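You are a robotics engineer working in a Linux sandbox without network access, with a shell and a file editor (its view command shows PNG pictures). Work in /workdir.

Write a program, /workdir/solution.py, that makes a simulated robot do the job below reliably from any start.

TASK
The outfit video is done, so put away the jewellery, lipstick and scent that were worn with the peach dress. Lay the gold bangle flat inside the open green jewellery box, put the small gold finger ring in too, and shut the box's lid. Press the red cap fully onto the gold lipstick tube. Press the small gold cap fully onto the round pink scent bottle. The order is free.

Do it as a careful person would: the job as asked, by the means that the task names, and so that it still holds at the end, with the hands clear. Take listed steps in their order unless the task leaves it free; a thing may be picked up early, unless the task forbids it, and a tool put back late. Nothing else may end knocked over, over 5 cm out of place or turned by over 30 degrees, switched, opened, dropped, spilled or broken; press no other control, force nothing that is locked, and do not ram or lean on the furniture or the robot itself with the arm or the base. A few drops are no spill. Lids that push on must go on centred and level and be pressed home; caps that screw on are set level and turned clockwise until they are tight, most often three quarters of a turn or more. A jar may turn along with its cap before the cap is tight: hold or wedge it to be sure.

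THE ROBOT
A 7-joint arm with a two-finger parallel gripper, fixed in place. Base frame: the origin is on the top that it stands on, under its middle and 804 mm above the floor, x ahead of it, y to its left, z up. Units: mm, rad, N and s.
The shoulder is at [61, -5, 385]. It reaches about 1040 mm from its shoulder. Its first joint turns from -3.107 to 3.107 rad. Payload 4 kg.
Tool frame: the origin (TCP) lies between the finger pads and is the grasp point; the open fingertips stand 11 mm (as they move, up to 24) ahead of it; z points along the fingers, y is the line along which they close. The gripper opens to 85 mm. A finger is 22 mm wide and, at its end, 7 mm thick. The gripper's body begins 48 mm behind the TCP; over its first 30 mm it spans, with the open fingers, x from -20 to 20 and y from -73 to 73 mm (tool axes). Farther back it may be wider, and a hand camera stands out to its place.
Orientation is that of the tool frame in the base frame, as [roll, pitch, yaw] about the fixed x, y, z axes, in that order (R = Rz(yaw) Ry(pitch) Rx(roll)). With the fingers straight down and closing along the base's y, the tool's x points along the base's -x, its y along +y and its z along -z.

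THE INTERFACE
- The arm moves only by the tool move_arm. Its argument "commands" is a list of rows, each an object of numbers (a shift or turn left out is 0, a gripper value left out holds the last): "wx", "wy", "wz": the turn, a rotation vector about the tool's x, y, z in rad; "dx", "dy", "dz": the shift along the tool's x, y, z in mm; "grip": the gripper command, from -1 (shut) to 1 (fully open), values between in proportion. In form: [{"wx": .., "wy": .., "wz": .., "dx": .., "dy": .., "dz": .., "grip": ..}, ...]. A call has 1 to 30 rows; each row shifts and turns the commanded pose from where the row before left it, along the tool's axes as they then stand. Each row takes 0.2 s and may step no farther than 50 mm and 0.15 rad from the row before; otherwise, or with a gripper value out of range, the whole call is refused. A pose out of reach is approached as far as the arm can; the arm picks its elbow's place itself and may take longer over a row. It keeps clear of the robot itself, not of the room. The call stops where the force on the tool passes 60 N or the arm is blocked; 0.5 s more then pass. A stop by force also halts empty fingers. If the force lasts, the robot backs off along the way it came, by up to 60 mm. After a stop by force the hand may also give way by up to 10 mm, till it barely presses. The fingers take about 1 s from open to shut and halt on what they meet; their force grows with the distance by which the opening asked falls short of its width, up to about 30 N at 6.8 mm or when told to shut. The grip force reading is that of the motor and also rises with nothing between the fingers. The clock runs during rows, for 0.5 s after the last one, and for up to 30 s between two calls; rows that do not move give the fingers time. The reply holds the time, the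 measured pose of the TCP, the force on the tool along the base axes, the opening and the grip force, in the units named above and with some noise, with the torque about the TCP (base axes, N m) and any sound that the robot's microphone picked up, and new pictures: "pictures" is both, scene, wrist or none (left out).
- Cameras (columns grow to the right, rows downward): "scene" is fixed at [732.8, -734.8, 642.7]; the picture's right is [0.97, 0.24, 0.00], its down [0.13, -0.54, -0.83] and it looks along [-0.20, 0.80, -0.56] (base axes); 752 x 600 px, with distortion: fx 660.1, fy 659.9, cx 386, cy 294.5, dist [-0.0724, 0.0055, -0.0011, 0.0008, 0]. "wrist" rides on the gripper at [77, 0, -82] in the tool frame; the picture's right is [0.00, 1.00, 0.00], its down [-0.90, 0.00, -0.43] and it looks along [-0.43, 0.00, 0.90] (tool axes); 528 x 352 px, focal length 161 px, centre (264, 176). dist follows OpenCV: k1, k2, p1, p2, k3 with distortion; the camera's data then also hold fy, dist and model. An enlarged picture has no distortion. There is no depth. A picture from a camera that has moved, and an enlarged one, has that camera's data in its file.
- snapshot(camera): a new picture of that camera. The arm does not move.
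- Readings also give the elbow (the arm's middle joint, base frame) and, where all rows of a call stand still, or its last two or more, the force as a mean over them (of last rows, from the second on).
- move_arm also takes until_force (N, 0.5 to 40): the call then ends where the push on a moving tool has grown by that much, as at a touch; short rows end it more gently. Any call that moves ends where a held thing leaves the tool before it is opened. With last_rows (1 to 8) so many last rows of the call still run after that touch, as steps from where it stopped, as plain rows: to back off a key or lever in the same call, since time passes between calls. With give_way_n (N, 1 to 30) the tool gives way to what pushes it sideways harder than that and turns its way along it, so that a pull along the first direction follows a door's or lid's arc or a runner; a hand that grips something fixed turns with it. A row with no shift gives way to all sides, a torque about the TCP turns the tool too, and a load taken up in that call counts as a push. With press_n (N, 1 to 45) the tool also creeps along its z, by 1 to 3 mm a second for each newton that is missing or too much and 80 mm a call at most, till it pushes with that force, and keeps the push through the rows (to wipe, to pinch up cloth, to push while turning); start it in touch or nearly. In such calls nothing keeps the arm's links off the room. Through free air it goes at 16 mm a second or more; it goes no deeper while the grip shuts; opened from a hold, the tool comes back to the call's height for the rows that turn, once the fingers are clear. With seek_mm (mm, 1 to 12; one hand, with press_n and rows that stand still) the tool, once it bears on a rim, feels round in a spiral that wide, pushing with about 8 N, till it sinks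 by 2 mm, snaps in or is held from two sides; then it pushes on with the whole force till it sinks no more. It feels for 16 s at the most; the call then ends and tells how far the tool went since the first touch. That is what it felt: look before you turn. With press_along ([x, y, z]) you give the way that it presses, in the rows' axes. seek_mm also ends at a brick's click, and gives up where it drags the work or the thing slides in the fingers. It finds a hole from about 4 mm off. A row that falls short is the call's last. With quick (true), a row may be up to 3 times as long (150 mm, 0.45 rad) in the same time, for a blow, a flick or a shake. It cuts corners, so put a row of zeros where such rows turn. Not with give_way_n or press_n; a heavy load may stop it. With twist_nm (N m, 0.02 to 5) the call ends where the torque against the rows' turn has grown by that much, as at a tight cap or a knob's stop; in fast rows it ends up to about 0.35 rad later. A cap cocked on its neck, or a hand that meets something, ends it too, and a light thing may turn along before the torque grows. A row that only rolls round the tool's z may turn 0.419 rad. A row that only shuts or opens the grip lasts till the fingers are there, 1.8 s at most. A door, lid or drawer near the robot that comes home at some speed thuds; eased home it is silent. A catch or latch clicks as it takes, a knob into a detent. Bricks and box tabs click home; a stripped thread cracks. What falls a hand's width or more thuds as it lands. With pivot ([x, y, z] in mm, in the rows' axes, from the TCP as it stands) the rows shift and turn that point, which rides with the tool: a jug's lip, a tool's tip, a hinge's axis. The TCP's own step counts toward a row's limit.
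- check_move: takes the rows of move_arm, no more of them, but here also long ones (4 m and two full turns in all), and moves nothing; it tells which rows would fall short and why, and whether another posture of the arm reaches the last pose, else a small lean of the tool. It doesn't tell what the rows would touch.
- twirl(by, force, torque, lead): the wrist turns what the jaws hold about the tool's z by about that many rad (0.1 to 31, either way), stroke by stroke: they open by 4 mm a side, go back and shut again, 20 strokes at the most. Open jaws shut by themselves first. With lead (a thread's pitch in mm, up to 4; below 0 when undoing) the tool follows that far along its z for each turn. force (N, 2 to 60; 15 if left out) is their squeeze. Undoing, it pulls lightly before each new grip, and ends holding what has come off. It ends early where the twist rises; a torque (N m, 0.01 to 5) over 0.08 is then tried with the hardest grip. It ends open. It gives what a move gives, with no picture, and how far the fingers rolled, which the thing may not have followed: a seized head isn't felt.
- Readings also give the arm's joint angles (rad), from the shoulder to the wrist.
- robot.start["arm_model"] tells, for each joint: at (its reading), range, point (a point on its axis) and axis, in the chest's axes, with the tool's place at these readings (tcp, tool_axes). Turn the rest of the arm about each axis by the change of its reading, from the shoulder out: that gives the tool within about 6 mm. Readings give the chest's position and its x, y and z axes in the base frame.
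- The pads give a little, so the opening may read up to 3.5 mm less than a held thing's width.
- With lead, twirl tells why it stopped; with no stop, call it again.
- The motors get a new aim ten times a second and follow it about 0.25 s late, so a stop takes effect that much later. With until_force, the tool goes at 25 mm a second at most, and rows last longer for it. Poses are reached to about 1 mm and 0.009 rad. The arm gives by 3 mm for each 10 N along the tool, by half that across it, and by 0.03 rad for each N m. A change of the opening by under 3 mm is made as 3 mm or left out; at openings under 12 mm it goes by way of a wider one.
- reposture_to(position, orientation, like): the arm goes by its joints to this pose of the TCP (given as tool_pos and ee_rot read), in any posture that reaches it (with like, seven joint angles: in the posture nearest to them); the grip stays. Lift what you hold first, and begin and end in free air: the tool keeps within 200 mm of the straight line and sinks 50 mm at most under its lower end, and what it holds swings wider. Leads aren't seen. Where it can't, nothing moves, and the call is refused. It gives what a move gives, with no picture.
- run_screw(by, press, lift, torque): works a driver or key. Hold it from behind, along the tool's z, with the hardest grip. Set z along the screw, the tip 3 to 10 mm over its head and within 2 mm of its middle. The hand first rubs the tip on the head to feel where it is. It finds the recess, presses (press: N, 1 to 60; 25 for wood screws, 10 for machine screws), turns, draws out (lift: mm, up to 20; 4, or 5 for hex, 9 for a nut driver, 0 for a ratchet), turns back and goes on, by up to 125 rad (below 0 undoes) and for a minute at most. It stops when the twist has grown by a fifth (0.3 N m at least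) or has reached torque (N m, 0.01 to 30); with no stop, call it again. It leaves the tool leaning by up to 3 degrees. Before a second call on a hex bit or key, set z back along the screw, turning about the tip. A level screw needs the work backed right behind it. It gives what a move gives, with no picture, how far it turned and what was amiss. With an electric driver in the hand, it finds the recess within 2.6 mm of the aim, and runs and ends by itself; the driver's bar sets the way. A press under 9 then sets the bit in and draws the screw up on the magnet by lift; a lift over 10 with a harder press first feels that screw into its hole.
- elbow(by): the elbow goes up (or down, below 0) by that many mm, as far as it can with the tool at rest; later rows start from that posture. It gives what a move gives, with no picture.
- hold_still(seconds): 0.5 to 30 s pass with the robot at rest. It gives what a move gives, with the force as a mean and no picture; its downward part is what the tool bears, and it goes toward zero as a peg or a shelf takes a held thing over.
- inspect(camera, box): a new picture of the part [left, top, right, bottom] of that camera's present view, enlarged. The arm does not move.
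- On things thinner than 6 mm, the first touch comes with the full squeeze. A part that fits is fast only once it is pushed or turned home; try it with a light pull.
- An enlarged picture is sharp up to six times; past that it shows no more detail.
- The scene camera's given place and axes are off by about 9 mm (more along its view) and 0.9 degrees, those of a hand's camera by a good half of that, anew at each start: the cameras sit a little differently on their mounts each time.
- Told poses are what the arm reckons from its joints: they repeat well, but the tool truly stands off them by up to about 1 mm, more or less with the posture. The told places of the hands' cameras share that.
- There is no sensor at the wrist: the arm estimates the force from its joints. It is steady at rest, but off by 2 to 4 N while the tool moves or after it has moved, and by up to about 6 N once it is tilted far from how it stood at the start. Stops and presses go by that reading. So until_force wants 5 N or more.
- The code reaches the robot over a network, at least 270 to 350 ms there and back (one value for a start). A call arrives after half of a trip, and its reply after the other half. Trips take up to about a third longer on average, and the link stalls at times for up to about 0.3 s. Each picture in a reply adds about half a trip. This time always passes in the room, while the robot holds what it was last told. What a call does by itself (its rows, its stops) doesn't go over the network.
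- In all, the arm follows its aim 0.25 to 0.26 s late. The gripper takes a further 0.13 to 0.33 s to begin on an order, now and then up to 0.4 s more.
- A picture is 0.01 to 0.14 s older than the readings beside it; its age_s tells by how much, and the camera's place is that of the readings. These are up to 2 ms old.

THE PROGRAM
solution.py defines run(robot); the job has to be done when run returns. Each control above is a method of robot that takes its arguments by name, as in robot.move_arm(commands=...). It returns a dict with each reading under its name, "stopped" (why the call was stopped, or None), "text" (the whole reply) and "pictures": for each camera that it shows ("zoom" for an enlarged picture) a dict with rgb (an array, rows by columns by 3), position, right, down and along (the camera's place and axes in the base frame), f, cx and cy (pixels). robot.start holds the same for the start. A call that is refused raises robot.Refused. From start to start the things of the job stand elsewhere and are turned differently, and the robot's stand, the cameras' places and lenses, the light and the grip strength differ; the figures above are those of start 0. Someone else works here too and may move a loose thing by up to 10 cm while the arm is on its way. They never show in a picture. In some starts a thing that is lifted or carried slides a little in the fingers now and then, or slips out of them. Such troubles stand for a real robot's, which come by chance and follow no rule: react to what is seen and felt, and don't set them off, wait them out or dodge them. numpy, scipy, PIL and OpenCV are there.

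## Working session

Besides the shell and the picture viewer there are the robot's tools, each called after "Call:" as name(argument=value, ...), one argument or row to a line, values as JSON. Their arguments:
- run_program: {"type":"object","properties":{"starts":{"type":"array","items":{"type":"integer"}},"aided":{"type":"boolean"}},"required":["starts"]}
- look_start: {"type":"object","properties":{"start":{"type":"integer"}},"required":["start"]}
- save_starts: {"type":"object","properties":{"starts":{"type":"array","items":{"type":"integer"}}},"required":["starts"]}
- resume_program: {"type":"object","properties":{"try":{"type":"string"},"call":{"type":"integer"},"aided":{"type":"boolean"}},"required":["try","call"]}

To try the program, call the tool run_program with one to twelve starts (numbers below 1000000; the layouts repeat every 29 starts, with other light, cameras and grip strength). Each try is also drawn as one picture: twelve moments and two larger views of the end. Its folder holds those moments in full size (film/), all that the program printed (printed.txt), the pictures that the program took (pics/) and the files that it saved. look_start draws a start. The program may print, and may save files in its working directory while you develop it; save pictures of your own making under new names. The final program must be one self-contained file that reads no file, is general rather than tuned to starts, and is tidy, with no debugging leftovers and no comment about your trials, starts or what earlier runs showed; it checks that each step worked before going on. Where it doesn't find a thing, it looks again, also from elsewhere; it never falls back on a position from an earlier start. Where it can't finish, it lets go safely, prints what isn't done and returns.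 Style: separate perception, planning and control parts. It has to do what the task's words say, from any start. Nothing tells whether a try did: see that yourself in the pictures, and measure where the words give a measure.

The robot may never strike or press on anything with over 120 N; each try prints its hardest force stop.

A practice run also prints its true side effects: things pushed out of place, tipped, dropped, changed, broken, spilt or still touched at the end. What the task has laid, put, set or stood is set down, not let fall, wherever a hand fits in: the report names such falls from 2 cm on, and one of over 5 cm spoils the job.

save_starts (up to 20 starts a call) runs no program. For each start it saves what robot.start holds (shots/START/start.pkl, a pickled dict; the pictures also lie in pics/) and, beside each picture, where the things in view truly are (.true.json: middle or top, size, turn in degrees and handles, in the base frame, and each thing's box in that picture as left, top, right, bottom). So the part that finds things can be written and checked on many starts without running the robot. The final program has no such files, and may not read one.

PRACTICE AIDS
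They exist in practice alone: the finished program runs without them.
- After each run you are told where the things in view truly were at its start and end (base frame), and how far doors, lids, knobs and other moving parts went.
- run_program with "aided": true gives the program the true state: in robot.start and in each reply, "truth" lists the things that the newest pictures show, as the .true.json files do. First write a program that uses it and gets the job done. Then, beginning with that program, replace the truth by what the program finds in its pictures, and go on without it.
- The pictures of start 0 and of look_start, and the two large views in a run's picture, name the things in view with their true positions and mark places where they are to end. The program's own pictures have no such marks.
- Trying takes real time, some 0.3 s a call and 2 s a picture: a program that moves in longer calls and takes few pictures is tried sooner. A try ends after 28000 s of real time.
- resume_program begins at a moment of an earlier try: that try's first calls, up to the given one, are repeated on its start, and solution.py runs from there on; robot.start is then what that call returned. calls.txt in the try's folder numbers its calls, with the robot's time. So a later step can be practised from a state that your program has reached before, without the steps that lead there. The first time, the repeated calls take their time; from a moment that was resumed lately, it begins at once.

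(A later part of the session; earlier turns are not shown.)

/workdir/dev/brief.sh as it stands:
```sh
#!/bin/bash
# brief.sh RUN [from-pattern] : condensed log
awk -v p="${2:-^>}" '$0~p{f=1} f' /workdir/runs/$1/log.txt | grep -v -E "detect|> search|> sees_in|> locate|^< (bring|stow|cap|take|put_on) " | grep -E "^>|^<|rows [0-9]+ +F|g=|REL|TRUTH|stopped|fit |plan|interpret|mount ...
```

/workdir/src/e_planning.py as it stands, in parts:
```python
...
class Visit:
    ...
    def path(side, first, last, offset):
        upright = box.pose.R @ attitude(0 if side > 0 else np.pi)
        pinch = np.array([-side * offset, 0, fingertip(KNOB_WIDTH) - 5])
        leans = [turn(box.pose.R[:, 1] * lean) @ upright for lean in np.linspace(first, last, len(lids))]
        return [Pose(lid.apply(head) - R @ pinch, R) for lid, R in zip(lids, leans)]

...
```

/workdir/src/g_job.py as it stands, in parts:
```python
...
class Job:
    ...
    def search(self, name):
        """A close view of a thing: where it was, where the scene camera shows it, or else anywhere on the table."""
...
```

```bash
cd /workdir; ls runs | tail; ls runs/020* ; ls runs/020*/ | head -20; ls dev
```

```text
019_start13
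019_start15
019_start6
019_start8
020_start15
020_start16
020_start17
020_start18
020_start19
020_start8
runs/020_start15:
calls.txt
film
film.png
i125.pkl
i129.pkl
log.txt
o010_jewellerybox.jpg
o013_scentbottle.jpg
o016_lipstick.jpg
o019_redcap.jpg
o022_bangle.jpg
o025_goldcap.jpg
o028_ring.jpg
o030_ring.jpg
o032_ring.jpg
o034_ring.jpg
o036_ring.jpg
o038_ring.jpg
o040_ring.jpg
o042_ring.jpg
o044_ring.jpg
o046_ring.jpg
o048_ring.jpg
o051_ring.jpg
o054_bangle.jpg
o057_jewellerybox.jpg
o061_jewellerybox.jpg
o066_bangle.jpg
o069_bangle.jpg
o073_bangle.jpg
o077_jewellerybox.jpg
o078_bangle.jpg
o088_bangle.jpg
o091_ring.jpg
o094_ring.jpg
o100_ring.jpg
o103_jewellerybox.jpg
o107_jewellerybox.jpg
o112_ring.jpg
o114_ring.jpg
o118_ring.jpg
o125_iring.jpg
o129_iring.jpg
o132_jewellerybox.jpg
o136_jewellerybox.jpg
o141_ring.jpg
o143_ring.jpg
o147_ring.jpg
o150_jewellerybox.jpg
o151_ring.jpg
o160_ring.jpg
o163_jewellerybox.jpg
o169_jewellerybox.jpg
o171_jewellerybox.jpg
o182_jewellerybox.jpg
o185_redcap.jpg
o188_lipstick.jpg
o192_lipstick.jpg
o197_redcap.jpg
o199_redcap.jpg
o203_redcap.jpg
o206_lipstick.jpg
o207_redcap.jpg
o209_redcap.jpg
o259_redcap.jpg
o264_goldcap.jpg
o267_scentbottle.jpg
o271_scentbottle.jpg
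o276_goldcap.jpg
o278_goldcap.jpg
o282_goldcap.jpg
o285_scentbottle.jpg
o286_goldcap.jpg
o288_goldcap.jpg
o313_goldcap.jpg
pics
printed.txt
solution.py

runs/020_start16:
calls.txt
film
film.png
log.txt
o009_jewellerybox.jpg
o012_scentbottle.jpg
o015_lipstick.jpg
o018_redcap.jpg
o021_bangle.jpg
o024_goldcap.jpg
o027_ring.jpg
o029_ring.jpg
o031_ring.jpg
o033_ring.jpg
o035_ring.jpg
o037_ring.jpg
o039_ring.jpg
o041_ring.jpg
o043_ring.jpg
o045_ring.jpg
o047_ring.jpg
o049_ring.jpg
o051_ring.jpg
o054_bangle.jpg
o057_jewellerybox.jpg
o061_jewellerybox.jpg
o066_bangle.jpg
o068_bangle.jpg
o072_bangle.jpg
o075_jewellerybox.jpg
o076_bangle.jpg
o085_bangle.jpg
o088_ring.jpg
o091_jewellerybox.jpg
o095_jewellerybox.jpg
o100_ring.jpg
o102_ring.jpg
o106_ring.jpg
o109_jewellerybox.jpg
o110_ring.jpg
o119_ring.jpg
o122_jewellerybox.jpg
o127_jewellerybox.jpg
o129_jewellerybox.jpg
o140_jewellerybox.jpg
o145_redcap.jpg
o148_lipstick.jpg
o152_lipstick.jpg
o157_redcap.jpg
o160_redcap.jpg
o164_redcap.jpg
o167_lipstick.jpg
o168_redcap.jpg
o170_redcap.jpg
o195_redcap.jpg
o198_goldcap.jpg
o201_scentbottle.jpg
o205_scentbottle.jpg
o210_goldcap.jpg
o214_goldcap.jpg
o218_goldcap.jpg
o221_scentbottle.jpg
o224_scentbottle.jpg
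o228_scentbottle.jpg
o230_goldcap.jpg
o232_goldcap.jpg
o260_goldcap.jpg
pics
printed.txt
solution.py

runs/020_start17:
calls.txt
film
film.png
log.txt
o009_jewellerybox.jpg
o012_scentbottle.jpg
o015_lipstick.jpg
o018_redcap.jpg
o021_bangle.jpg
o024_goldcap.jpg
o027_ring.jpg
o029_ring.jpg
o031_ring.jpg
o033_ring.jpg
o035_ring.jpg
o037_ring.jpg
o039_ring.jpg
o041_ring.jpg
o043_ring.jpg
o045_ring.jpg
o047_ring.jpg
o049_ring.jpg
o051_ring.jpg
o054_bangle.jpg
o057_jewellerybox.jpg
o061_jewellerybox.jpg
o066_bangle.jpg
o069_bangle.jpg
o073_bangle.jpg
o076_jewellerybox.jpg
o077_bangle.jpg
o086_bangle.jpg
o090_ring.jpg
o093_jewellerybox.jpg
o097_jewellerybox.jpg
o103_ring.jpg
o105_ring.jpg
o109_ring.jpg
o113_jewellerybox.jpg
o114_ring.jpg
o123_ring.jpg
o127_jewellerybox.jpg
o132_jewellerybox.jpg
o134_jewellerybox.jpg
o145_jewellerybox.jpg
o150_redcap.jpg
o153_lipstick.jpg
o157_lipstick.jpg
o162_redcap.jpg
o164_redcap.jpg
o170_redcap.jpg
o173_lipstick.jpg
o174_redcap.jpg
o176_redcap.jpg
o197_redcap.jpg
o200_goldcap.jpg
o203_scentbottle.jpg
o207_scentbottle.jpg
o212_goldcap.jpg
o214_goldcap.jpg
o218_goldcap.jpg
o221_scentbottle.jpg
o222_goldcap.jpg
o224_goldcap.jpg
o252_goldcap.jpg
pics
printed.txt
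solution.py

runs/020_start18:
calls.txt
film
film.png
i081.pkl
i089.pkl
i095.pkl
i158.pkl
i162.pkl
log.txt
o009_jewellerybox.jpg
o012_scentbottle.jpg
o015_lipstick.jpg
o018_redcap.jpg
o021_bangle.jpg
o024_goldcap.jpg
o027_ring.jpg
o029_ring.jpg
o031_ring.jpg
o033_ring.jpg
o035_ring.jpg
o037_ring.jpg
o039_ring.jpg
o041_ring.jpg
o043_ring.jpg
o045_ring.jpg
o047_ring.jpg
o050_ring.jpg
o055_bangle.jpg
o058_jewellerybox.jpg
o062_jewellerybox.jpg
o068_bangle.jpg
o071_bangle.jpg
o075_bangle.jpg
o081_ibangle.jpg
o089_ibangle.jpg
o095_ibangle.jpg
o099_jewellerybox.jpg
o103_jewellerybox.jpg
o109_bangle.jpg
o111_bangle.jpg
o115_bangle.jpg
o119_jewellerybox.jpg
o120_bangle.jpg
o129_bangle.jpg
o134_ring.jpg
o137_jewellerybox.jpg
o141_jewellerybox.jpg
o147_ring.jpg
o149_ring.jpg
o153_ring.jpg
o158_iring.jpg
o162_iring.jpg
o165_jewellerybox.jpg
o169_jewellerybox.jpg
o174_ring.jpg
o176_ring.jpg
o180_ring.jpg
o183_jewellerybox.jpg
o184_ring.jpg
o193_ring.jpg
o196_jewellerybox.jpg
o201_jewellerybox.jpg
o203_jewellerybox.jpg
o214_jewellerybox.jpg
o217_redcap.jpg
o220_lipstick.jpg
o224_lipstick.jpg
o229_redcap.jpg
o231_redcap.jpg
o235_redcap.jpg
o238_lipstick.jpg
o239_redcap.jpg
o241_redcap.jpg
o266_redcap.jpg
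o269_goldcap.jpg
o272_scentbottle.jpg
o276_scentbottle.jpg
o281_goldcap.jpg
o285_goldcap.jpg
o290_goldcap.jpg
o293_scentbottle.jpg
o294_goldcap.jpg
o296_goldcap.jpg
o324_goldcap.jpg
pics
printed.txt
solution.py

runs/020_start19:
calls.txt
film
film.png
i113.pkl
i117.pkl
i126.pkl
i130.pkl
i149.pkl
i153.pkl
i163.pkl
i167.pkl
i175.pkl
i179.pkl
i202.pkl
i206.pkl
i212.pkl
i216.pkl
i223.pkl
i227.pkl
i250.pkl
i254.pkl
i267.pkl
i271.pkl
i284.pkl
i288.pkl
log.txt
o008_jewellerybox.jpg
o011_scentbottle.jpg
o014_lipstick.jpg
o017_redcap.jpg
o020_bangle.jpg
o023_goldcap.jpg
o026_ring.jpg
o028_ring.jpg
o030_ring.jpg
o032_ring.jpg
o034_ring.jpg
o036_ring.jpg
o038_ring.jpg
o040_ring.jpg
o042_ring.jpg
o044_ring.jpg
o046_ring.jpg
o048_ring.jpg
o050_ring.jpg
o053_bangle.jpg
o056_jewellerybox.jpg
o060_jewellerybox.jpg
o065_bangle.jpg
o067_bangle.jpg
o071_bangle.jpg
o075_jewellerybox.jpg
o076_bangle.jpg
o085_bangle.jpg
o088_ring.jpg
o091_jewellerybox.jpg
o095_jewellerybox.jpg
o100_ring.jpg
o103_ring.jpg
o107_ring.jpg
o113_iring.jpg
o117_iring.jpg
o120_ring.jpg
o126_iring.jpg
o130_iring.jpg
o133_jewellerybox.jpg
o137_jewellerybox.jpg
o142_ring.jpg
o149_iring.jpg
o153_iring.jpg
o157_ring.jpg
o163_iring.jpg
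o167_iring.jpg
o170_jewellerybox.jpg
o175_iring.jpg
o179_iring.jpg
o182_jewellerybox.jpg
o186_jewellerybox.jpg
o191_ring.jpg
o193_ring.jpg
o202_iring.jpg
o206_iring.jpg
o209_jewellerybox.jpg
o212_iring.jpg
o216_iring.jpg
o220_jewellerybox.jpg
o223_iring.jpg
o227_iring.jpg
o230_jewellerybox.jpg
o234_jewellerybox.jpg
o239_ring.jpg
o241_ring.jpg
o250_iring.jpg
o254_iring.jpg
o257_jewellerybox.jpg
o262_jewellerybox.jpg
o267_iring.jpg
o271_iring.jpg
o274_jewellerybox.jpg
o279_jewellerybox.jpg
o284_iring.jpg
o288_iring.jpg
o291_jewellerybox.jpg
o296_jewellerybox.jpg
o301_redcap.jpg
o304_lipstick.jpg
o308_lipstick.jpg
o314_redcap.jpg
o316_redcap.jpg
o320_redcap.jpg
o326_lipstick.jpg
o329_lipstick.jpg
o334_lipstick.jpg
o336_redcap.jpg
o338_redcap.jpg
o374_redcap.jpg
o379_goldcap.jpg
o382_scentbottle.jpg
o386_scentbottle.jpg
o391_goldcap.jpg
o396_goldcap.jpg
o400_goldcap.jpg
o403_scentbottle.jpg
o404_goldcap.jpg
o406_goldcap.jpg
o431_goldcap.jpg
pics
printed.txt
solution.py

runs/020_start8:
calls.txt
film
film.png
log.txt
o010_jewellerybox.jpg
o013_scentbottle.jpg
o016_lipstick.jpg
o019_redcap.jpg
o022_bangle.jpg
o025_goldcap.jpg
o028_ring.jpg
o030_ring.jpg
o032_ring.jpg
o034_ring.jpg
o036_ring.jpg
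o038_ring.jpg
o040_ring.jpg
o042_ring.jpg
o044_ring.jpg
o046_ring.jpg
o048_ring.jpg
o051_ring.jpg
o054_bangle.jpg
o057_jewellerybox.jpg
o061_jewellerybox.jpg
o066_bangle.jpg
o068_bangle.jpg
o074_bangle.jpg
o077_jewellerybox.jpg
o081_jewellerybox.jpg
o086_bangle.jpg
o088_bangle.jpg
o092_bangle.jpg
o095_jewellerybox.jpg
o096_bangle.jpg
o105_bangle.jpg
o108_ring.jpg
o111_jewellerybox.jpg
o115_jewellerybox.jpg
o120_ring.jpg
o122_ring.jpg
o126_ring.jpg
o129_jewellerybox.jpg
o130_ring.jpg
o140_ring.jpg
o143_jewellerybox.jpg
o148_jewellerybox.jpg
o150_jewellerybox.jpg
o161_jewellerybox.jpg
o164_redcap.jpg
o167_lipstick.jpg
o171_lipstick.jpg
o176_redcap.jpg
o178_redcap.jpg
o182_redcap.jpg
o185_lipstick.jpg
o186_redcap.jpg
o188_redcap.jpg
o258_redcap.jpg
o261_goldcap.jpg
o264_scentbottle.jpg
o268_scentbottle.jpg
o273_goldcap.jpg
o275_goldcap.jpg
o279_goldcap.jpg
o282_scentbottle.jpg
o285_scentbottle.jpg
o289_scentbottle.jpg
o291_goldcap.jpg
o293_goldcap.jpg
o317_goldcap.jpg
pics
printed.txt
solution.py
runs/020_start15/:
calls.txt
film
film.png
i125.pkl
i129.pkl
log.txt
o010_jewellerybox.jpg
o013_scentbottle.jpg
o016_lipstick.jpg
o019_redcap.jpg
o022_bangle.jpg
o025_goldcap.jpg
o028_ring.jpg
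o030_ring.jpg
o032_ring.jpg
o034_ring.jpg
o036_ring.jpg
o038_ring.jpg
o040_ring.jpg
base.py
brief.sh
build.sh
cal1.py
cal2.py
crops.py
data.py
dbg15.py
debug.py
det1.py
dims.py
dims2.py
draw1.py
edit.py
exp_drop.py
exp_head.py
exp_hold.py
exp_tilt.py
geo.py
inhand2.py
lay.py
lib.py
m0.jpg
m1.jpg
m2.jpg
m3.jpg
m4.jpg
mont.py
mont2.py
mounts.pkl
plan1.py
src_016
src_019
summ.py
sup.py
t.jpg
t2.jpg
tile.py
tilt1.py
v1.py
v2.py
```

```bash
cd /workdir; dev/brief.sh 020_start19 "> stow ring" | head -90 | cut -c1-150; grep "redcap\|red cap" runs/020_start19/log.txt | head -8 | cut -c1-160
```

```text
> stow ring #85
 #88 fit ring 1 sup 1.00 [ 507.89 -177.78 -4.35] moved [-0.17 0.02 -0.47] ERR [-0.11 -0.78 -0.45] tilt 0
> draw_out #88
> bring ring jewellery box #88
 #91 fit jewellery box 1 sup 0.73 [412.29 161.78 -4.94] moved [ 0.58 3.54 -1.05] rot [ 0. 0. -8.24] lid 100.3 ERR [-0.71 -1.22 -0.94] tilt 0
 plan plan_transfer [ 507.89 -177.78 19.66] twist 0.12 tilt 0 span 485 
 plan plan_transfer [424.98 171.36 25.07] twist 1.77 tilt 0 span 406 
> measure jewellery box #91
 #95 fit jewellery box 2 sup 0.85 [413.53 162.46 -3.68] moved [0.38 0.02 1.26] rot [ 0. 0. -0.09] lid 100.0 ERR [ 0.53 -0.54 0.32] tilt 0
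 plan plan_transfer [ 507.89 -177.78 19.66] twist 0.12 tilt 0 span 485 
 plan plan_transfer [424.98 171.36 26.33] twist 1.77 tilt 0 span 406 
> take #95
 #96 t 206.3 rows 1 g=-0.11 [451.3, 165.7, 239.9] [3.138, 0.002, 2.213] f [0.0, -0.6, -0.4] w 38.4 
> measure ring #96
 #100 fit ring 2 sup 1.00 [ 508.19 -177.75 -3.57] moved [ 0.04 -0.12 0.78] ERR [ 0.19 -0.75 0.33] tilt 0
 #103 fit ring 1 sup 1.00 [ 508.07 -177.43 -4.07] moved [-0.13 0.33 -0.5 ] ERR [ 0.07 -0.43 -0.17] tilt 0
 #104 t 221.0 rows 5 F [508.6, -177.2, 18.6] [3.141, 0.002, -0.26] f [0.5, 1.0, 0.8] w 38.4 stopped in row 5: the force on the tool changed by as much
 #105 t 222.6 rows 1 g=-1.00 [508.7, -178.3, 20.1] [3.141, 0.0, -0.26] f [0.4, 1.0, 2.9] w 23.6 
 #107 fit ring 1 sup 0.99 [-2.23 -0.13 23.63] moved [0. 0.47 0. ] INHAND
 #107 fit ring 1 sup 1.00 [-1.48 -0.13 22.78] moved [ 0.7 0.01 -0.85] rot [ 0.24 1.44 -0.44] INHAND
 #108 REL ring [-1.29 0.08 21.6 ] believed [-2.23 -0.13 21.73] tilt 0 
 #110 REL ring [ 26.16 -41.08 152.69] believed [-2.23 -0.13 21.73] tilt 180 SLID
 #110 t 246.6 rows 9 [376.4, 238.0, 150.7] [-3.137, 0.008, 2.212] f [0.0, -1.0, -0.5] w 0.0 thud stopped in row 7: the held thing left the tool
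> stow ring #110
 #113 interpret (array([328.46, 231.24, -2.71]), 'axis', array([0., 0., 1.]), 'ERR [ 0.46 -1.76 -0.71] tilt 180')
 #117 interpret (array([329.25, 232. , -1.76]), 'axis', array([0., 0., 1.]), 'ERR [ 1.25 -1. 0.24] tilt 180')
> draw_out #117
 #118 t 263.5 rows 1 g=-0.67 [309.7, 252.2, 116.3] [-3.14, 0.52, 2.278] f [-1.0, -0.8, 0.3] w 14.0 
 #120 fit ring 1 sup 0.96 [329.35 231.88 -3.6 ] moved [ 0.1 -0.12 0.06] ERR [ 1.35 -1.12 0.3 ] tilt 180
 #121 t 271.6 rows 7 F [342.7, 245.5, 22.1] [-3.14, -0.276, 0.789] f [1.4, 0.8, -0.5] w 14.0 stopped in row 7: the force on the tool changed by as muc
 #122 TRUTH ring [328.0, 233.0, -2.0] (#121) -> [319.0, 222.0, -2.0] tilt 180
 #122 TRUTH red lipstick cap [311.0, 212.0, 16.0] (#121) -> [306.0, 206.0, 16.0] tilt 0
 #126 interpret (array([317.41, 219.49, -2.82]), 'axis', array([0., 0., 1.]), '')
 #130 interpret (array([317.77, 220.03, -1.61]), 'axis', array([0., 0., 1.]), '')
> bring ring jewellery box #130
 #133 fit jewellery box 1 sup 0.75 [412.31 161.31 -4.96] moved [ 0.63 3.56 -1.08] rot [ 0. 0. -8.21] lid 100.3 
 plan plan_transfer [317.77 220.03 20.5 ] twist 1.13 tilt 0 span 343 
 plan plan_transfer [424.98 171.36 25.05] twist 1.25 tilt 0 span 406 
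> measure jewellery box #133
 #137 fit jewellery box 2 sup 0.86 [413.81 161.93 -3.85] moved [ 0.5 -0.57 1.11] rot [ 0. 0. -0.17] lid 99.7 
 plan plan_transfer [317.77 220.03 20.5 ] twist 1.13 tilt 0 span 343 
 plan plan_transfer [424.98 171.36 26.16] twist 1.77 tilt 0 span 406 
> take #137
 #138 t 306.7 rows 1 g=-0.11 [448.3, 144.6, 239.5] [3.14, -0.002, 1.688] f [0.0, -0.9, 0.7] w 38.0 
> measure ring #138
 #142 fit ring 2 sup 0.94 [317.82 219.75 -3.81] moved [-0.14 -0.31 -0.3 ] 
 #143 TRUTH ring [319.0, 222.0, -2.0] (#122) -> [328.0, 230.0, -2.0] tilt 180
 #143 TRUTH red lipstick cap [306.0, 206.0, 16.0] (#122) -> [322.0, 210.0, 16.0] tilt 0
 #144 TRUTH ring [328.0, 230.0, -2.0] (#143) -> [330.0, 232.0, -2.0] tilt 180
 #144 TRUTH red lipstick cap [322.0, 210.0, 16.0] (#143) -> [329.0, 211.0, 16.0] tilt 0
 #145 TRUTH red lipstick cap [329.0, 211.0, 16.0] (#144) -> [324.0, 210.0, 17.0] tilt 4
 #145 t 317.9 rows 1 [317.5, 219.8, 38.6] [3.14, 0.002, 1.827] f [0.6, -0.1, 2.1] w 43.2 stopped in row 1: the held thing left the tool
 #146 TRUTH red lipstick cap [324.0, 210.0, 17.0] (#145) -> [327.0, 210.0, 16.0] tilt 0
> stow ring #146
 #149 interpret (array([330.75, 231.2 , -2.85]), 'axis', array([0., 0., 1.]), 'ERR [ 0.75 -0.8 -0.85] tilt 180')
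 #153 interpret (array([330.97, 231.83, -1.62]), 'axis', array([0., 0., 1.]), 'ERR [ 0.97 -0.17 0.38] tilt 180')
> draw_out #153
 #154 t 335.6 rows 1 g=-0.67 [311.4, 251.7, 116.8] [-3.142, 0.527, 2.278] f [0.2, -0.3, 1.4] w 13.6 
 #157 fit ring 1 sup 0.88 [331.15 231.42 -3.48] moved [ 0.18 -0.41 0.05] ERR [ 1.15 -0.58 0.42] tilt 180
 #158 t 344.7 rows 7 F [344.8, 244.3, 22.5] [-3.141, -0.279, 0.787] f [1.9, -0.1, 0.8] w 13.6 stopped in row 7: the force on the tool changed by as mu
 #159 TRUTH ring [330.0, 232.0, -2.0] (#158) -> [320.0, 220.0, -2.0] tilt 180
 #159 TRUTH red lipstick cap [327.0, 210.0, 16.0] (#158) -> [321.0, 198.0, 16.0] tilt 0
 #163 interpret (array([319.99, 219.27, -2.63]), 'axis', array([0., 0., 1.]), 'ERR [-0.01 -0.73 -0.63] tilt 180')
 #167 interpret (array([320.33, 219.49, -1.76]), 'axis', array([0., 0., 1.]), 'ERR [ 0.33 -0.51 0.24] tilt 180')
> bring ring jewellery box #167
 #170 fit jewellery box 1 sup 0.76 [412.19 161.41 -4.91] moved [-0.1 3.32 -1.03] rot [ 0. 0. -8.2] lid 100.4 ERR [-0.81 -1.59 -0.91] tilt 0
> stow ring #172
 #175 interpret (array([320.16, 219.06, -2.7 ]), 'axis', array([0., 0., 1.]), 'ERR [ 0.16 -0.94 -0.7 ] tilt 180')
 #179 interpret (array([320.37, 219.61, -1.49]), 'axis', array([0., 0., 1.]), 'ERR [ 0.37 -0.39 0.51] tilt 180')
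> draw_out #179
> bring ring jewellery box #179
 #182 fit jewellery box 1 sup 0.81 [412.68 161.37 -4.98] moved [-3.13 -0.52 -1.09] rot [0. 0. 6.72] lid 100.3 ERR [-0.32 -1.63 -0.98] tilt 0
 plan plan_transfer [320.26 219.43 22.95] twist 0.27 tilt 20 span 447 
 plan plan_transfer [425. 171.16 27.36] twist 1.02 tilt 20 span 453 
> measure jewellery box #182
 #186 fit jewellery box 2 sup 0.72 [414.74 160.68 -4.91] moved [ 1.03 -0.82 0.07] rot [ 0. 0. -0.32] lid 99.4 ERR [ 1.74 -2.32 -0.91] tilt 0
 plan plan_transfer [320.63 220.59 21.33] twist 0.57 tilt 4 span 364 
 plan plan_transfer [424.86 172.37 25.82] twist 1.19 tilt 4 span 414 
> take #186
 #187 t 402.6 rows 1 g=-0.11 [442.0, 208.9, 235.5] [-3.138, 0.351, 1.693] f [-1.4, -0.6, 0.1] w 37.6 
> measure ring #187
 #191 fit ring 2 sup 0.95 [320.39 219.26 -4.06] moved [-0.24 -0.47 -0.67] ERR [ 0.39 -0.74 -0.16] tilt 180
 #193 fit ring 1 sup 0.98 [320.4 218.77 -4.37] moved [ 0.02 -0.49 -0.31] ERR [ 0.4 -1.23 -0.47] tilt 180
 #194 t 414.2 rows 5 F [321.2, 219.9, 19.3] [-3.141, 0.068, 1.306] f [-0.5, -1.7, 0.4] w 37.6 stopped in row 5: the force on the tool changed by as mu
 #195 TRUTH ring [320.0, 220.0, -2.0] (#194) -> [326.0, 219.0, 3.0] tilt 149
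 #195 t 415.8 rows 1 g=-1.00 [321.4, 221.7, 27.7] [3.135, 0.065, 1.307] f [-2.8, -0.2, 20.5] w 11.2 
 #196 TRUTH ring [326.0, 219.0, 3.0] (#195) -> [322.0, 220.0, -2.0] tilt 180
 #196 t 417.8 rows 1 g=-0.11 [321.2, 222.2, 27.0] [3.135, 0.063, 1.309] f [0.7, -2.2, 0.0] w 38.0 
> stow ring #199
 #202 interpret (array([322.59, 218.9 , -1.63]), 'axis', array([0., 0., 1.]), 'ERR [ 0.59 -1.1 0.37] tilt 180')
   #4 detect red cap [(0.74, [323.0, 219.0, 20.0])]
> search red cap #14 cpu 10
   #16 detect red cap [(0.67, [316.0, 212.0, 20.0])]
   #17 fit red cap 1 sup 0.94 [316.28 211.39  -0.85] moved [-0.13 -0.25 -0.85] rot [0. 0. 0.]  ERR [ 5.28 -0.61  2.75] tilt 0
> cap red cap #298 cpu 87
> seated red cap #298 cpu 87
> put_on red cap #298 cpu 87
> locate red cap #298 cpu 87
```

```bash
cd /workdir; python - <<'E'
import re,glob,numpy as np
for f in sorted(glob.glob('runs/01[4-9]*/log.txt')+glob.glob('runs/02*/log.txt')):
    ctx=[];step=''
    for l in open(f):
        if l.startswith('>'):
            w=l.split(' #')[0][2:]
            if w.split()[0] in('stow','cap','shut_lid'): step=w
            ctx.append(w)
        m=re.search(r'#(\d+) TRUTH (.*?) (\[.*?\]) \(#(\d+)\) -> (\[.*?\]) tilt (\S+)',l)
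        if m:
            a,b=np.array(eval(m[3])),np.array(eval(m[5]))
            if np.linalg.norm(a-b)>15 and abs(a[2]-b[2])<2: print(f[5:-8],'#'+m[1],m[2],a,'->',b,'|',step,'|',ctx[-2:])
E
```

```text
020_start15 #96 ring [616. -69.   2.] -> [609. -96.   2.] | stow ring | ['draw_out', 'sees_in_place']
020_start16 #209 rose scent bottle [ 687. -342.   31.] -> [ 739. -328.   31.] | cap gold cap | ['take', 'measure gold cap']
020_start19 #143 red lipstick cap [306. 206.  16.] -> [322. 210.  16.] | stow ring | ['take', 'measure ring']
020_start19 #159 ring [330. 232.  -2.] -> [320. 220.  -2.] | stow ring | ['draw_out', 'sees_in_place']
```

```bash
cd /workdir; grep -c TRUTH runs/01[4-9]*/log.txt runs/02*/log.txt | tr '\n' ' '; echo; grep -h -E "TRUTH" runs/020_start8/log.txt runs/020_start19/log.txt | cut -c1-140| tail -22;  dev/brief.sh 020_start8 "> stow bangle" | sed -n 1,28p | cut -c1-140; dev/brief.sh 020_start8 "> cap gold" | grep -E "^>|^<|fit" | cut -c1-140
```

```text
runs/016_start14/log.txt:2 runs/016_start20/log.txt:0 runs/016_start5/log.txt:0 runs/017_start15/log.txt:3 runs/017_start20/log.txt:0 runs/017_start5/log.txt:0 runs/018_start12/log.txt:5 runs/019_start10/log.txt:1 runs/019_start11/log.txt:0 runs/019_start13/log.txt:6 runs/019_start15/log.txt:6 runs/019_start6/log.txt:0 runs/019_start8/log.txt:0 runs/020_start15/log.txt:3 runs/020_start16/log.txt:4 runs/020_start17/log.txt:0 runs/020_start18/log.txt:1 runs/020_start19/log.txt:14 runs/020_start8/log.txt:10 
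   #153 TRUTH jewellery box [703.0, -35.0, 25.0] (#152) -> [708.0, -35.0, 25.0] tilt 0
   #154 TRUTH bangle [708.0, -48.0, 9.0] (#153) -> [703.0, -47.0, 9.0] tilt 0
   #154 TRUTH ring [710.0, -46.0, 8.0] (#153) -> [706.0, -46.0, 8.0] tilt 0
   #154 TRUTH jewellery box [708.0, -35.0, 25.0] (#153) -> [704.0, -35.0, 25.0] tilt 0
   #155 TRUTH ring [706.0, -46.0, 8.0] (#154) -> [703.0, -46.0, 8.0] tilt 0
   #155 TRUTH jewellery box [704.0, -35.0, 25.0] (#154) -> [701.0, -35.0, 25.0] tilt 0
   #212 TRUTH red lipstick [956.0, 91.0, 31.0] (#211) -> [954.0, 90.0, 32.0] tilt 4
   #213 TRUTH red lipstick [954.0, 90.0, 32.0] (#212) -> [956.0, 91.0, 32.0] tilt 0
   #122 TRUTH ring [328.0, 233.0, -2.0] (#121) -> [319.0, 222.0, -2.0] tilt 180
   #122 TRUTH red lipstick cap [311.0, 212.0, 16.0] (#121) -> [306.0, 206.0, 16.0] tilt 0
   #143 TRUTH ring [319.0, 222.0, -2.0] (#122) -> [328.0, 230.0, -2.0] tilt 180
   #143 TRUTH red lipstick cap [306.0, 206.0, 16.0] (#122) -> [322.0, 210.0, 16.0] tilt 0
   #144 TRUTH ring [328.0, 230.0, -2.0] (#143) -> [330.0, 232.0, -2.0] tilt 180
   #144 TRUTH red lipstick cap [322.0, 210.0, 16.0] (#143) -> [329.0, 211.0, 16.0] tilt 0
   #145 TRUTH red lipstick cap [329.0, 211.0, 16.0] (#144) -> [324.0, 210.0, 17.0] tilt 4
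   #146 TRUTH red lipstick cap [324.0, 210.0, 17.0] (#145) -> [327.0, 210.0, 16.0] tilt 0
   #159 TRUTH ring [330.0, 232.0, -2.0] (#158) -> [320.0, 220.0, -2.0] tilt 180
   #159 TRUTH red lipstick cap [327.0, 210.0, 16.0] (#158) -> [321.0, 198.0, 16.0] tilt 0
   #195 TRUTH ring [320.0, 220.0, -2.0] (#194) -> [326.0, 219.0, 3.0] tilt 149
   #196 TRUTH ring [326.0, 219.0, 3.0] (#195) -> [322.0, 220.0, -2.0] tilt 180
   #243 TRUTH ring [322.0, 220.0, -2.0] (#242) -> [329.0, 216.0, -2.0] tilt 180
   #243 TRUTH red lipstick cap [319.0, 198.0, 16.0] (#242) -> [308.0, 197.0, 16.0] tilt 0
> stow bangle #51
 #54 fit bangle 1 sup 0.91 [467.79 60.52 -1.98] moved [-0.62 -0.14 -1.14] ERR [-2.21 0.52 -2.18] tilt 0
> bring bangle jewellery box #54
 #57 fit jewellery box 1 sup 0.97 [701.64 -33.97 -0.46] moved [-0.79 1.15 0.38] rot [0. 0. 3.75] lid 99.5 ERR [-1.36 1.03 -0.46] tilt 0
 plan plan_transfer [498.89 52.19 22.16] twist 1.19 tilt 0 span 445 
 plan plan_transfer [711.07 -50.5 29.68] twist 0.40 tilt 0 span 655 
> measure jewellery box #57
 #61 fit jewellery box 2 sup 0.76 [701.88 -34.6 -2.56] moved [-0.11 0.41 -2.1 ] rot [0. 0. 0.16] lid 99.8 ERR [-1.12 0.4 -2.56] tilt 0
 plan plan_transfer [498.89 52.19 22.16] twist 1.19 tilt 0 span 445 
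 plan plan_transfer [711.36 -51.1 27.58] twist 0.41 tilt 0 span 655 
> take #61
 #62 t 136.2 rows 1 g=-0.48 [689.8, -73.7, 245.0] [-3.14, 0.0, 0.328] f [0.3, -0.3, -2.4] w 22.4 
> measure bangle #62
 #66 fit bangle 2 sup 0.86 [469.41 60.28 -2.73] moved [-0.19 0.24 -0.75] ERR [-0.59 0.28 -2.93] tilt 0
 #68 fit bangle 1 sup 0.87 [469.99 60.38 -2.18] moved [0.59 0.09 0.54] ERR [-0.01 0.38 -2.38] tilt 0
 #69 t 148.6 rows 6 F [501.1, 51.9, 24.6] [3.14, 0.0, 1.305] f [0.2, -0.2, -0.2] w 22.4 stopped in row 6: the force on the tool changed by a
> stow bangle #71
 #74 fit bangle 1 sup 0.91 [467.59 60.7 -1.98] moved [-0.6 -0.1 -1.14] ERR [-2.41 0.7 -2.18] tilt 0
> bring bangle jewellery box #74
 #77 fit jewellery box 1 sup 0.98 [701.67 -33.66 -0.36] moved [-1.09 1.11 0.48] rot [0. 0. 3.79] lid 99.3 ERR [-1.33 1.34 -0.36] tilt 0
 plan plan_transfer [498.7 69.03 22.16] twist -1.47 tilt 0 span 447 
 plan plan_transfer [708.85 -16.05 29.77] twist -0.17 tilt 0 span 651 
> measure jewellery box #77
 #81 fit jewellery box 2 sup 0.72 [701.84 -34.41 -2.56] moved [-0.66 0.57 -2.19] rot [0. 0. 0.09] lid 99.9 ERR [-1.16 0.59 -2.56] tilt 0
 plan plan_transfer [498.7 69.03 22.16] twist -1.47 tilt 0 span 447 
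 plan plan_transfer [709. -16.78 27.58] twist -0.17 tilt 0 span 651 
> take #81
 #82 t 171.5 rows 1 g=-0.48 [672.2, -61.1, 245.0] [-3.142, -0.007, -0.192] f [0.3, -0.4, -1.6] w 22.4 
> cap gold cap #258
> seated gold cap #258
> put_on gold cap #258
 #261 fit gold cap 1 sup 0.99 [287.65 -78.37 -2.42] moved [-0.62 0.46 -1.58] ERR [-2.35 1.63 -3.17] tilt 0
> bring gold cap scent bottle #261
 #264 fit scent bottle 1 sup 0.98 [302.06 81.74 -0.46] moved [0.07 0.07 0.37] ERR [-1.94 -0.26 -2.26] tilt 0
> measure scent bottle #264
 #268 fit scent bottle 2 sup 0.83 [301.71 82.81 -0.19] moved [ 0.32 -0.62 0.27] ERR [-2.29 0.81 -1.99] tilt 0
> take #268
> measure gold cap #269
 #273 fit gold cap 2 sup 0.99 [288.89 -77.51 -0.78] moved [ 0.17 -0.99 1.63] ERR [-1.11 2.49 -1.53] tilt 0
 #275 fit gold cap 1 sup 0.98 [289.12 -77.8 -0.79] moved [ 0.23 -0.29 -0.01] ERR [-0.88 2.2 -1.54] tilt 0
 #279 fit gold cap 1 sup 0.59 [ 5.27 1.75 31.58] moved [0. 1.2 0. ] INHAND
 #279 fit gold cap 1 sup 0.94 [ 7.71 1.8 29.33] moved [ 2.6 0.02 -2.31] rot [-0.19 -0.98 0.04] INHAND
 #282 fit scent bottle 1 sup 0.76 [300.71 84.69 -0.22] moved [-1.01 1.88 -0.03] ERR [-3.29 2.69 -2.02] tilt 0
 #285 fit scent bottle 1 sup 0.98 [301.76 81.84 -0.46] moved [0.15 0.03 0.38] ERR [-2.24 -0.16 -2.26] tilt 0
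> measure scent bottle #285
 #289 fit scent bottle 2 sup 0.68 [302.05 83.14 -0.26] moved [ 0.33 -0.79 0.2 ] ERR [-1.95 1.14 -2.06] tilt 0
 #291 fit gold cap 1 sup 0.93 [ 7.35 1.54 29.49] moved [-0.14 -0.27 0.09] rot [-0.03 -1.3 0.02] INHAND
 #293 fit gold cap 1 sup 0.93 [ 7.25 1.59 27.31] moved [-0.27 -0.21 -2.08] rot [ 0.05 -1.08 -0. ] INHAND
> press #298
< press home
> seated gold cap #313
 #317 fit gold cap 2 sup 1.00 [303.11 82.27 54.4 ] moved [ 1.07 -0.87 -1.34] ERR [-1.89 0.27 -2.35] tilt 0
 #317 fit gold cap 2 sup 1.00 [303.12 82.26 54.41] moved [ 1.07 -0.87 -5.33] ERR [-1.88 0.26 -2.34] tilt 0
 #317 fit gold cap 2 sup 1.00 [303.12 82.26 54.44] moved [ 1.07 -0.87 -9.3 ] ERR [-1.88 0.26 -2.31] tilt 0
 #317 fit gold cap 2 sup 0.25 [302.96 82.14 62.2 ] moved [ 0.92 -0.99 -5.54] ERR [-2.04 0.14 5.45] tilt 0
 #317 fit gold cap 2 sup 0.21 [303.16 82.21 73.63] moved [ 1.12 -0.93 1.89] ERR [-1.84 0.21 16.88] tilt 0
 #317 fit gold cap 2 sup 0.20 [303.18 82.2 73.78] moved [ 1.14 -0.94 -1.96] ERR [-1.82 0.2 17.03] tilt 0
```

```bash
cd /workdir; grep -h "^mount" runs/01[6-9]*/log.txt runs/02*/log.txt | cut -c1-170; awk '/> calibrate/{f=1} /> stow/{f=0} f' runs/020_start8/log.txt | grep -E "fit|mount" | cut -c1-150;  python - <<'E'
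import re,glob,numpy as np
for f in sorted(glob.glob('/workdir/runs/01[6-9]*/log.txt')+glob.glob('/workdir/runs/02*/log.txt')):
    E=[]
    for l in open(f):
        m=re.search(r'fit (.*?) 2 sup (\S+) .*ERR \[(.*?)\] tilt 0',l)
        if m and float(m[2])>0.6 and m[1]!='jewellery box': E.append([float(x) for x in m[3].split()])
    if E: E=np.array(E); print(f[14:-8],len(E),'mean',E.mean(0).round(1),'maxabs xy',np.abs(E[:,:2]).max().round(1))
E
```

```text
mount [ 4.4   0.11 -1.64] [0.33 0.32 0.29] [ 620.06 -317.1    -1.16] [0.1  0.06 0.1  0.14 0.23 0.32 0.08 0.29 0.07 0.07 0.5  0.1 ]
mount [ 1.32  1.69 -7.07] [-0.2   0.33  0.11] [ 585.52 -281.     -2.1 ] [0.24 0.16 0.19 0.1  0.41 0.13 0.23 0.11 0.07 0.07 0.19 0.33]
mount [-3.61  0.28 -5.24] [0.41 0.29 0.35] [ 679.28 -130.23   -2.55] [0.09 0.63 0.08 0.24 0.31 0.09 0.25 0.31 0.23 0.05 0.17 0.47]
mount [-2.09  2.11 -3.35] [-0.1   0.2  -0.22] [615.78 -69.48   1.62] [0.19 0.07 0.02 0.18 0.15 0.29 0.07 0.18 0.06 0.14 0.15]
mount [ 1.14  1.81 -7.14] [-0.19  0.36  0.13] [ 585.56 -280.99   -2.22] [0.24 0.12 0.18 0.09 0.28 0.18 0.31 0.21 0.08 0.1  0.16 0.37]
mount [-3.36  0.18 -4.89] [0.43 0.22 0.46] [ 679.38 -130.34   -2.95] [0.07 0.18 0.1  0.08 0.16 0.12 0.49 0.43 0.51 0.13 0.31 0.51]
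mount [ 1.6  -2.13 -5.61] [-0.09 -0.53 -0.3 ] [647.68 215.53   1.92] [0.13 0.13 0.33 0.13 0.02 0.08 0.07 0.08 0.22 0.04 0.08 0.29]
mount [-0.74 -3.14  5.7 ] [ 0.02 -0.11  0.01] [ 580.33 -109.44   -2.  ] [0.21 0.17 0.13 0.3  0.11 0.16 0.08 0.03 0.06 0.15 0.22 0.13]
mount [ 1.2  -3.73 -5.87] [-0.62  0.35 -0.11] [716.91 -18.44  -1.48] [0.12 0.08 0.06 0.1  0.16 0.1  0.08 0.15 0.38 0.37 0.15 0.42]
mount [-1.82  4.07  0.07] [ 0.39 -0.09 -0.49] [ 607.38 -168.74   -0.94] [0.13 0.13 0.16 0.16 0.18 0.15 0.13 0.11 0.13 0.05 0.21 0.14]
mount [-1.99  2.07 -3.48] [-0.11  0.21 -0.27] [615.8  -69.52   1.75] [0.15 0.04 0.08 0.22 0.19 0.26 0.06 0.16 0.08 0.1  0.09]
mount [-1.79  4.24 -4.67] [-0.34 -0.57  0.01] [614.03 -42.81  -2.82] [0.37 0.39 0.08 0.34 0.15 0.29 0.26 0.12 0.58 0.12 0.05 0.49]
mount [ 0.77  0.74 -1.04] [ 0.23  0.   -0.04] [390.58  77.06   2.04] [0.33 1.04 0.11 0.74 0.3  0.16 0.2  1.41 0.33 0.95 0.9 ]
mount [ 0.79 -0.6   0.32] [ 0.1  -0.05  0.1 ] [468.41  61.29   3.23] [0.12 0.25 0.02 0.83 0.15 0.75 0.81 0.4  0.15 0.49 0.97]
mount [-0.48 -1.56  1.9 ] [0.1  0.02 0.32] [288.9  -79.77  10.66] [1.05 0.12 0.04 0.64 0.18 1.75 0.02]
mount [ 0.97  0.05 -0.2 ] [ 0.15 -0.06  0.16] [390.27  76.64   2.54] [0.04 0.28 0.3  0.19 0.54 0.42 0.23 0.29 0.19 0.71 0.21]
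mount [-1.72  1.85 -3.59] [-0.16  0.12 -0.15] [615.69 -69.53   1.98] [0.17 0.05 0.09 0.05 0.08 0.16 0.12 0.09 0.15 0.21 0.3 ]
mount [-3.83 -5.39 -2.93] [ 0.45 -0.14 -0.27] [594.78 -69.3   -1.98] [0.36 0.38 0.11 0.2  0.3  0.11 0.04 0.16 0.4  0.15 0.13 0.12]
mount [-2.61  3.43  5.47] [-0.04  0.37 -0.52] [ 573.64 -255.75   -2.13] [0.12 0.45 0.16 0.19 0.11 0.39 0.09 0.13 0.1  0.06 0.08 0.25]
mount [ 1.83 -2.59 -2.32] [0.29 0.16 0.33] [ 382.01 -122.63    1.63] [0.2  0.12 0.24 0.29 0.14 0.12 0.01 0.15 0.2  0.34 0.43]
mount [1.42 0.64 1.94] [-0.18 -0.65 -0.3 ] [ 508.01 -177.73   -1.98] [0.31 0.24 0.17 0.13 0.06 0.21 0.04 0.07 0.41 0.11 0.17 0.12]
mount [ 0.82 -1.22  1.51] [0.06 0.02 0.  ] [390.19  76.81   1.06] [0.03 0.18 0.26 0.06 0.9  0.75 0.98 0.52 0.19 0.38 1.81]
   #30 fit ring 1 sup 1.00 [390.97  78.39  -2.04] moved [ 0.08  0.47 -1.1 ] rot [0. 0. 0.]  ERR [-1.03  2.39 -2.14] tilt 0
   #32 fit ring 1 sup 0.98 [391.17  78.06  -3.3 ] moved [-0.09  0.23 -2.35] rot [0. 0. 0.]  ERR [-0.83  2.06 -3.4 ] tilt 0
   #34 fit ring 1 sup 0.97 [388.66  77.24  -3.  ] moved [-0.16  0.02 -2.06] rot [0. 0. 0.]  ERR [-3.34  1.24 -3.1 ] tilt 0
   #36 fit ring 1 sup 0.99 [389.69  75.25  -2.92] moved [ 0.22 -0.15 -1.98] rot [0. 0. 0.]  ERR [-2.31 -0.75 -3.02] tilt 0
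   #38 fit ring 1 sup 1.00 [390.68  75.43  -1.56] moved [ 0.03 -0.14 -0.62] rot [0. 0. 0.]  ERR [-1.32 -0.57 -1.66] tilt 0
   #40 fit ring 1 sup 0.99 [389.26  77.58  -1.91] moved [-0.37 -0.   -0.96] rot [0. 0. 0.]  ERR [-2.74  1.58 -2.01] tilt 0
   #42 fit ring 1 sup 1.00 [389.67  77.4   -2.75] moved [ 0.3  -0.46 -1.81] rot [0. 0. 0.]  ERR [-2.33  1.4  -2.85] tilt 0
   #44 fit ring 1 sup 0.99 [389.4   78.97  -1.71] moved [-0.    0.28 -0.77] rot [0. 0. 0.]  ERR [-2.6   2.97 -1.81] tilt 0
   #46 fit ring 1 sup 0.99 [389.32  77.75  -1.36] moved [-0.08  0.01 -0.42] rot [0. 0. 0.]  ERR [-2.68  1.75 -1.46] tilt 0
   #48 fit ring 1 sup 0.99 [390.2   77.57  -3.12] moved [ 0.53 -0.19 -2.18] rot [0. 0. 0.]  ERR [-1.8   1.57 -3.22] tilt 0
   #51 fit ring 1 sup 0.99 [390.38  77.91  -2.31] moved [ 0.15  0.44 -1.37] rot [0. 0. 0.]  ERR [-1.62  1.91 -2.41] tilt 0
mount [ 0.82 -1.22  1.51] [0.06 0.02 0.  ] [390.19  76.81   1.06] [0.03 0.18 0.26 0.06 0.9  0.75 0.98 0.52 0.19 0.38 1.81]
016_start14 8 mean [1.  0.4 1.1] maxabs xy 1.3
016_start20 12 mean [-0.4 -1.  -0.6] maxabs xy 1.3
016_start5 9 mean [-0.5 -1.4 -0.5] maxabs xy 1.9
017_start15 19 mean [-0.2 -0.5  0.1] maxabs xy 0.8
017_start20 15 mean [-0.5 -0.5 -0. ] maxabs xy 1.3
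017_start5 17 mean [-0.4 -1.4 -1. ] maxabs xy 2.5
018_start12 12 mean [-0.7 -0.1 -0.1] maxabs xy 1.3
019_start10 20 mean [-0.2  0.4  0.1] maxabs xy 0.9
019_start11 16 mean [-1.1  0.2 -0.7] maxabs xy 1.6
019_start13 17 mean [0.2 0.6 0.2] maxabs xy 1.1
019_start15 21 mean [-0.3 -0.5  0.1] maxabs xy 0.8
019_start6 15 mean [ 0.  -0.3 -0.6] maxabs xy 0.8
019_start8 6 mean [-1.5  0.4 -0.3] maxabs xy 1.9
020_start15 18 mean [-0.1 -0.6 -0.2] maxabs xy 1.2
020_start16 16 mean [-0.9  1.2 -0.2] maxabs xy 1.6
020_start17 16 mean [ 0.3 -0.6 -0.4] maxabs xy 1.2
020_start18 18 mean [-0.3 -0.8 -0.5] maxabs xy 1.3
020_start19 3 mean [ 0.6 -0.9  0.2] maxabs xy 1.2
020_start8 17 mean [-0.9  0.6 -2.2] maxabs xy 2.5
```

```bash
cd /workdir; awk '/> calibrate/{f=1} /> stow/{f=0} f' runs/020_start8/log.txt | grep -E " rows " | sed -e 's/f \[[^]]*\]//' | cut -c1-150; python - <<'E'
import sys; sys.path.insert(0,'/workdir/dev')
import inspect, data
print(inspect.getsource(data)[:1500])
E
```

```text
   #29 t 66.8 rows 19   [388.3, 86.4, 200.7] [3.141, 0.004, -1.47]  w 30.4 q [ 0.6  0.4  0.4  2.2 -0.3  0.6 -1.4]  
   #31 t 69.8 rows 8   [384.4, 115.9, 331.4] [3.141, 0.002, -1.468]  w 30.4 q [ 0.8  0.2  0.5  1.9 -0.1  1.  -1.7]  
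   #33 t 74.8 rows 18   [350.1, 68.1, 331.0] [3.138, -0.004, 0.227]  w 30.4 q [ 0.5  0.1  0.3  2.1 -0.   1.   0. ]  
   #35 t 79.9 rows 19   [402.8, 39.4, 331.1] [-3.138, -0.003, 1.934]  w 30.4 q [ 0.3  0.2  0.3  1.9 -0.1  1.   1.9]  
   #37 t 82.9 rows 8   [392.3, 67.4, 201.0] [3.14, 0.005, 1.932]  w 30.4 q [ 0.4  0.4  0.2  2.2 -0.1  0.6  1.9]  
   #39 t 87.5 rows 16   [379.6, 74.8, 191.0] [-3.136, 0.002, 0.229]  w 30.4 q [ 0.7  0.5  0.7  2.2 -0.5  0.6  0.5]  
   #41 t 90.9 rows 10   [262.0, 139.6, 201.0] [-3.14, 0.0, 0.229]  w 30.4 q [ 1.2  0.3  0.7  2.4 -0.4  0.5  0.1]  
   #43 t 95.1 rows 14   [300.8, -35.6, 201.7] [3.14, -0.002, 0.23]  w 30.4 q [ 0.5  0.3  0.8  2.5 -0.4  0.5  0.9]  
   #45 t 98.7 rows 11   [331.6, 62.9, 211.7] [3.135, 0.251, 0.227]  w 30.4 q [ 0.8  0.5  0.8  2.1 -0.4  0.9  0.4]  
   #47 t 104.1 rows 20   [291.1, 154.5, 202.5] [-3.138, -0.298, -0.673]  w 30.4 q [ 1.8  0.6  1.3  2.4 -0.6  0.5 -0.8]  
   #49 t 111.6 rows 30   [415.8, 4.0, 203.2] [-3.142, -0.3, 0.777]  w 30.4 q [-0.3  0.4 -0.2  2.3 -0.6  0.4  1.5]  
   #50 t 114.1 rows 8   [334.8, -36.2, 202.7] [-3.141, -0.302, 1.128]  w 30.4 q [-0.7  0.3 -0.3  2.4 -0.5  0.5  2. ]  
import pickle, json, numpy as np, cv2
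def load(s): return pickle.load(open(f'/workdir/shots/{s}/start.pkl','rb'))
def truth(s):
    out={}
    for c in ['scene','wrist']:
        for t in json.load(open(f'/workdir/shots/{s}/pics/000_{c}.true.json'))['things']:
            if 'centre' in t: out.setdefault(t['name'],t)
    return out
def loadpic(path):
    d=json.load(open(path[:-4]+'.json'))
    d={k:(np.array(v) if isinstance(v,list) else v) for k,v in d.items()}
    d['rgb']=cv2.imread(path)[:,:,::-1].copy()
    return d
import glob
def dataset(s):
    d=pickle.load(open(glob.glob(f'/workdir/runs/008_start{s}/data.pkl')[0],'rb'))
    for x in d['D']: x['pic']['rgb']=cv2.imdecode(x['pic']['rgb'],1)
    return d
SS=[0,1,2,4,7,8,9,12,15,20,22,27]
def picof(d,n):
    calls=[int(l.split()[0]) for l in open(d+'/calls.txt') if ' inspect' in l]
    return loadpic(sorted(glob.glob(d+'/pics/*_zoom.png'),key=lambda p:int(p.split('/')[-1].split('_')[0]))[calls.index(n)])
```

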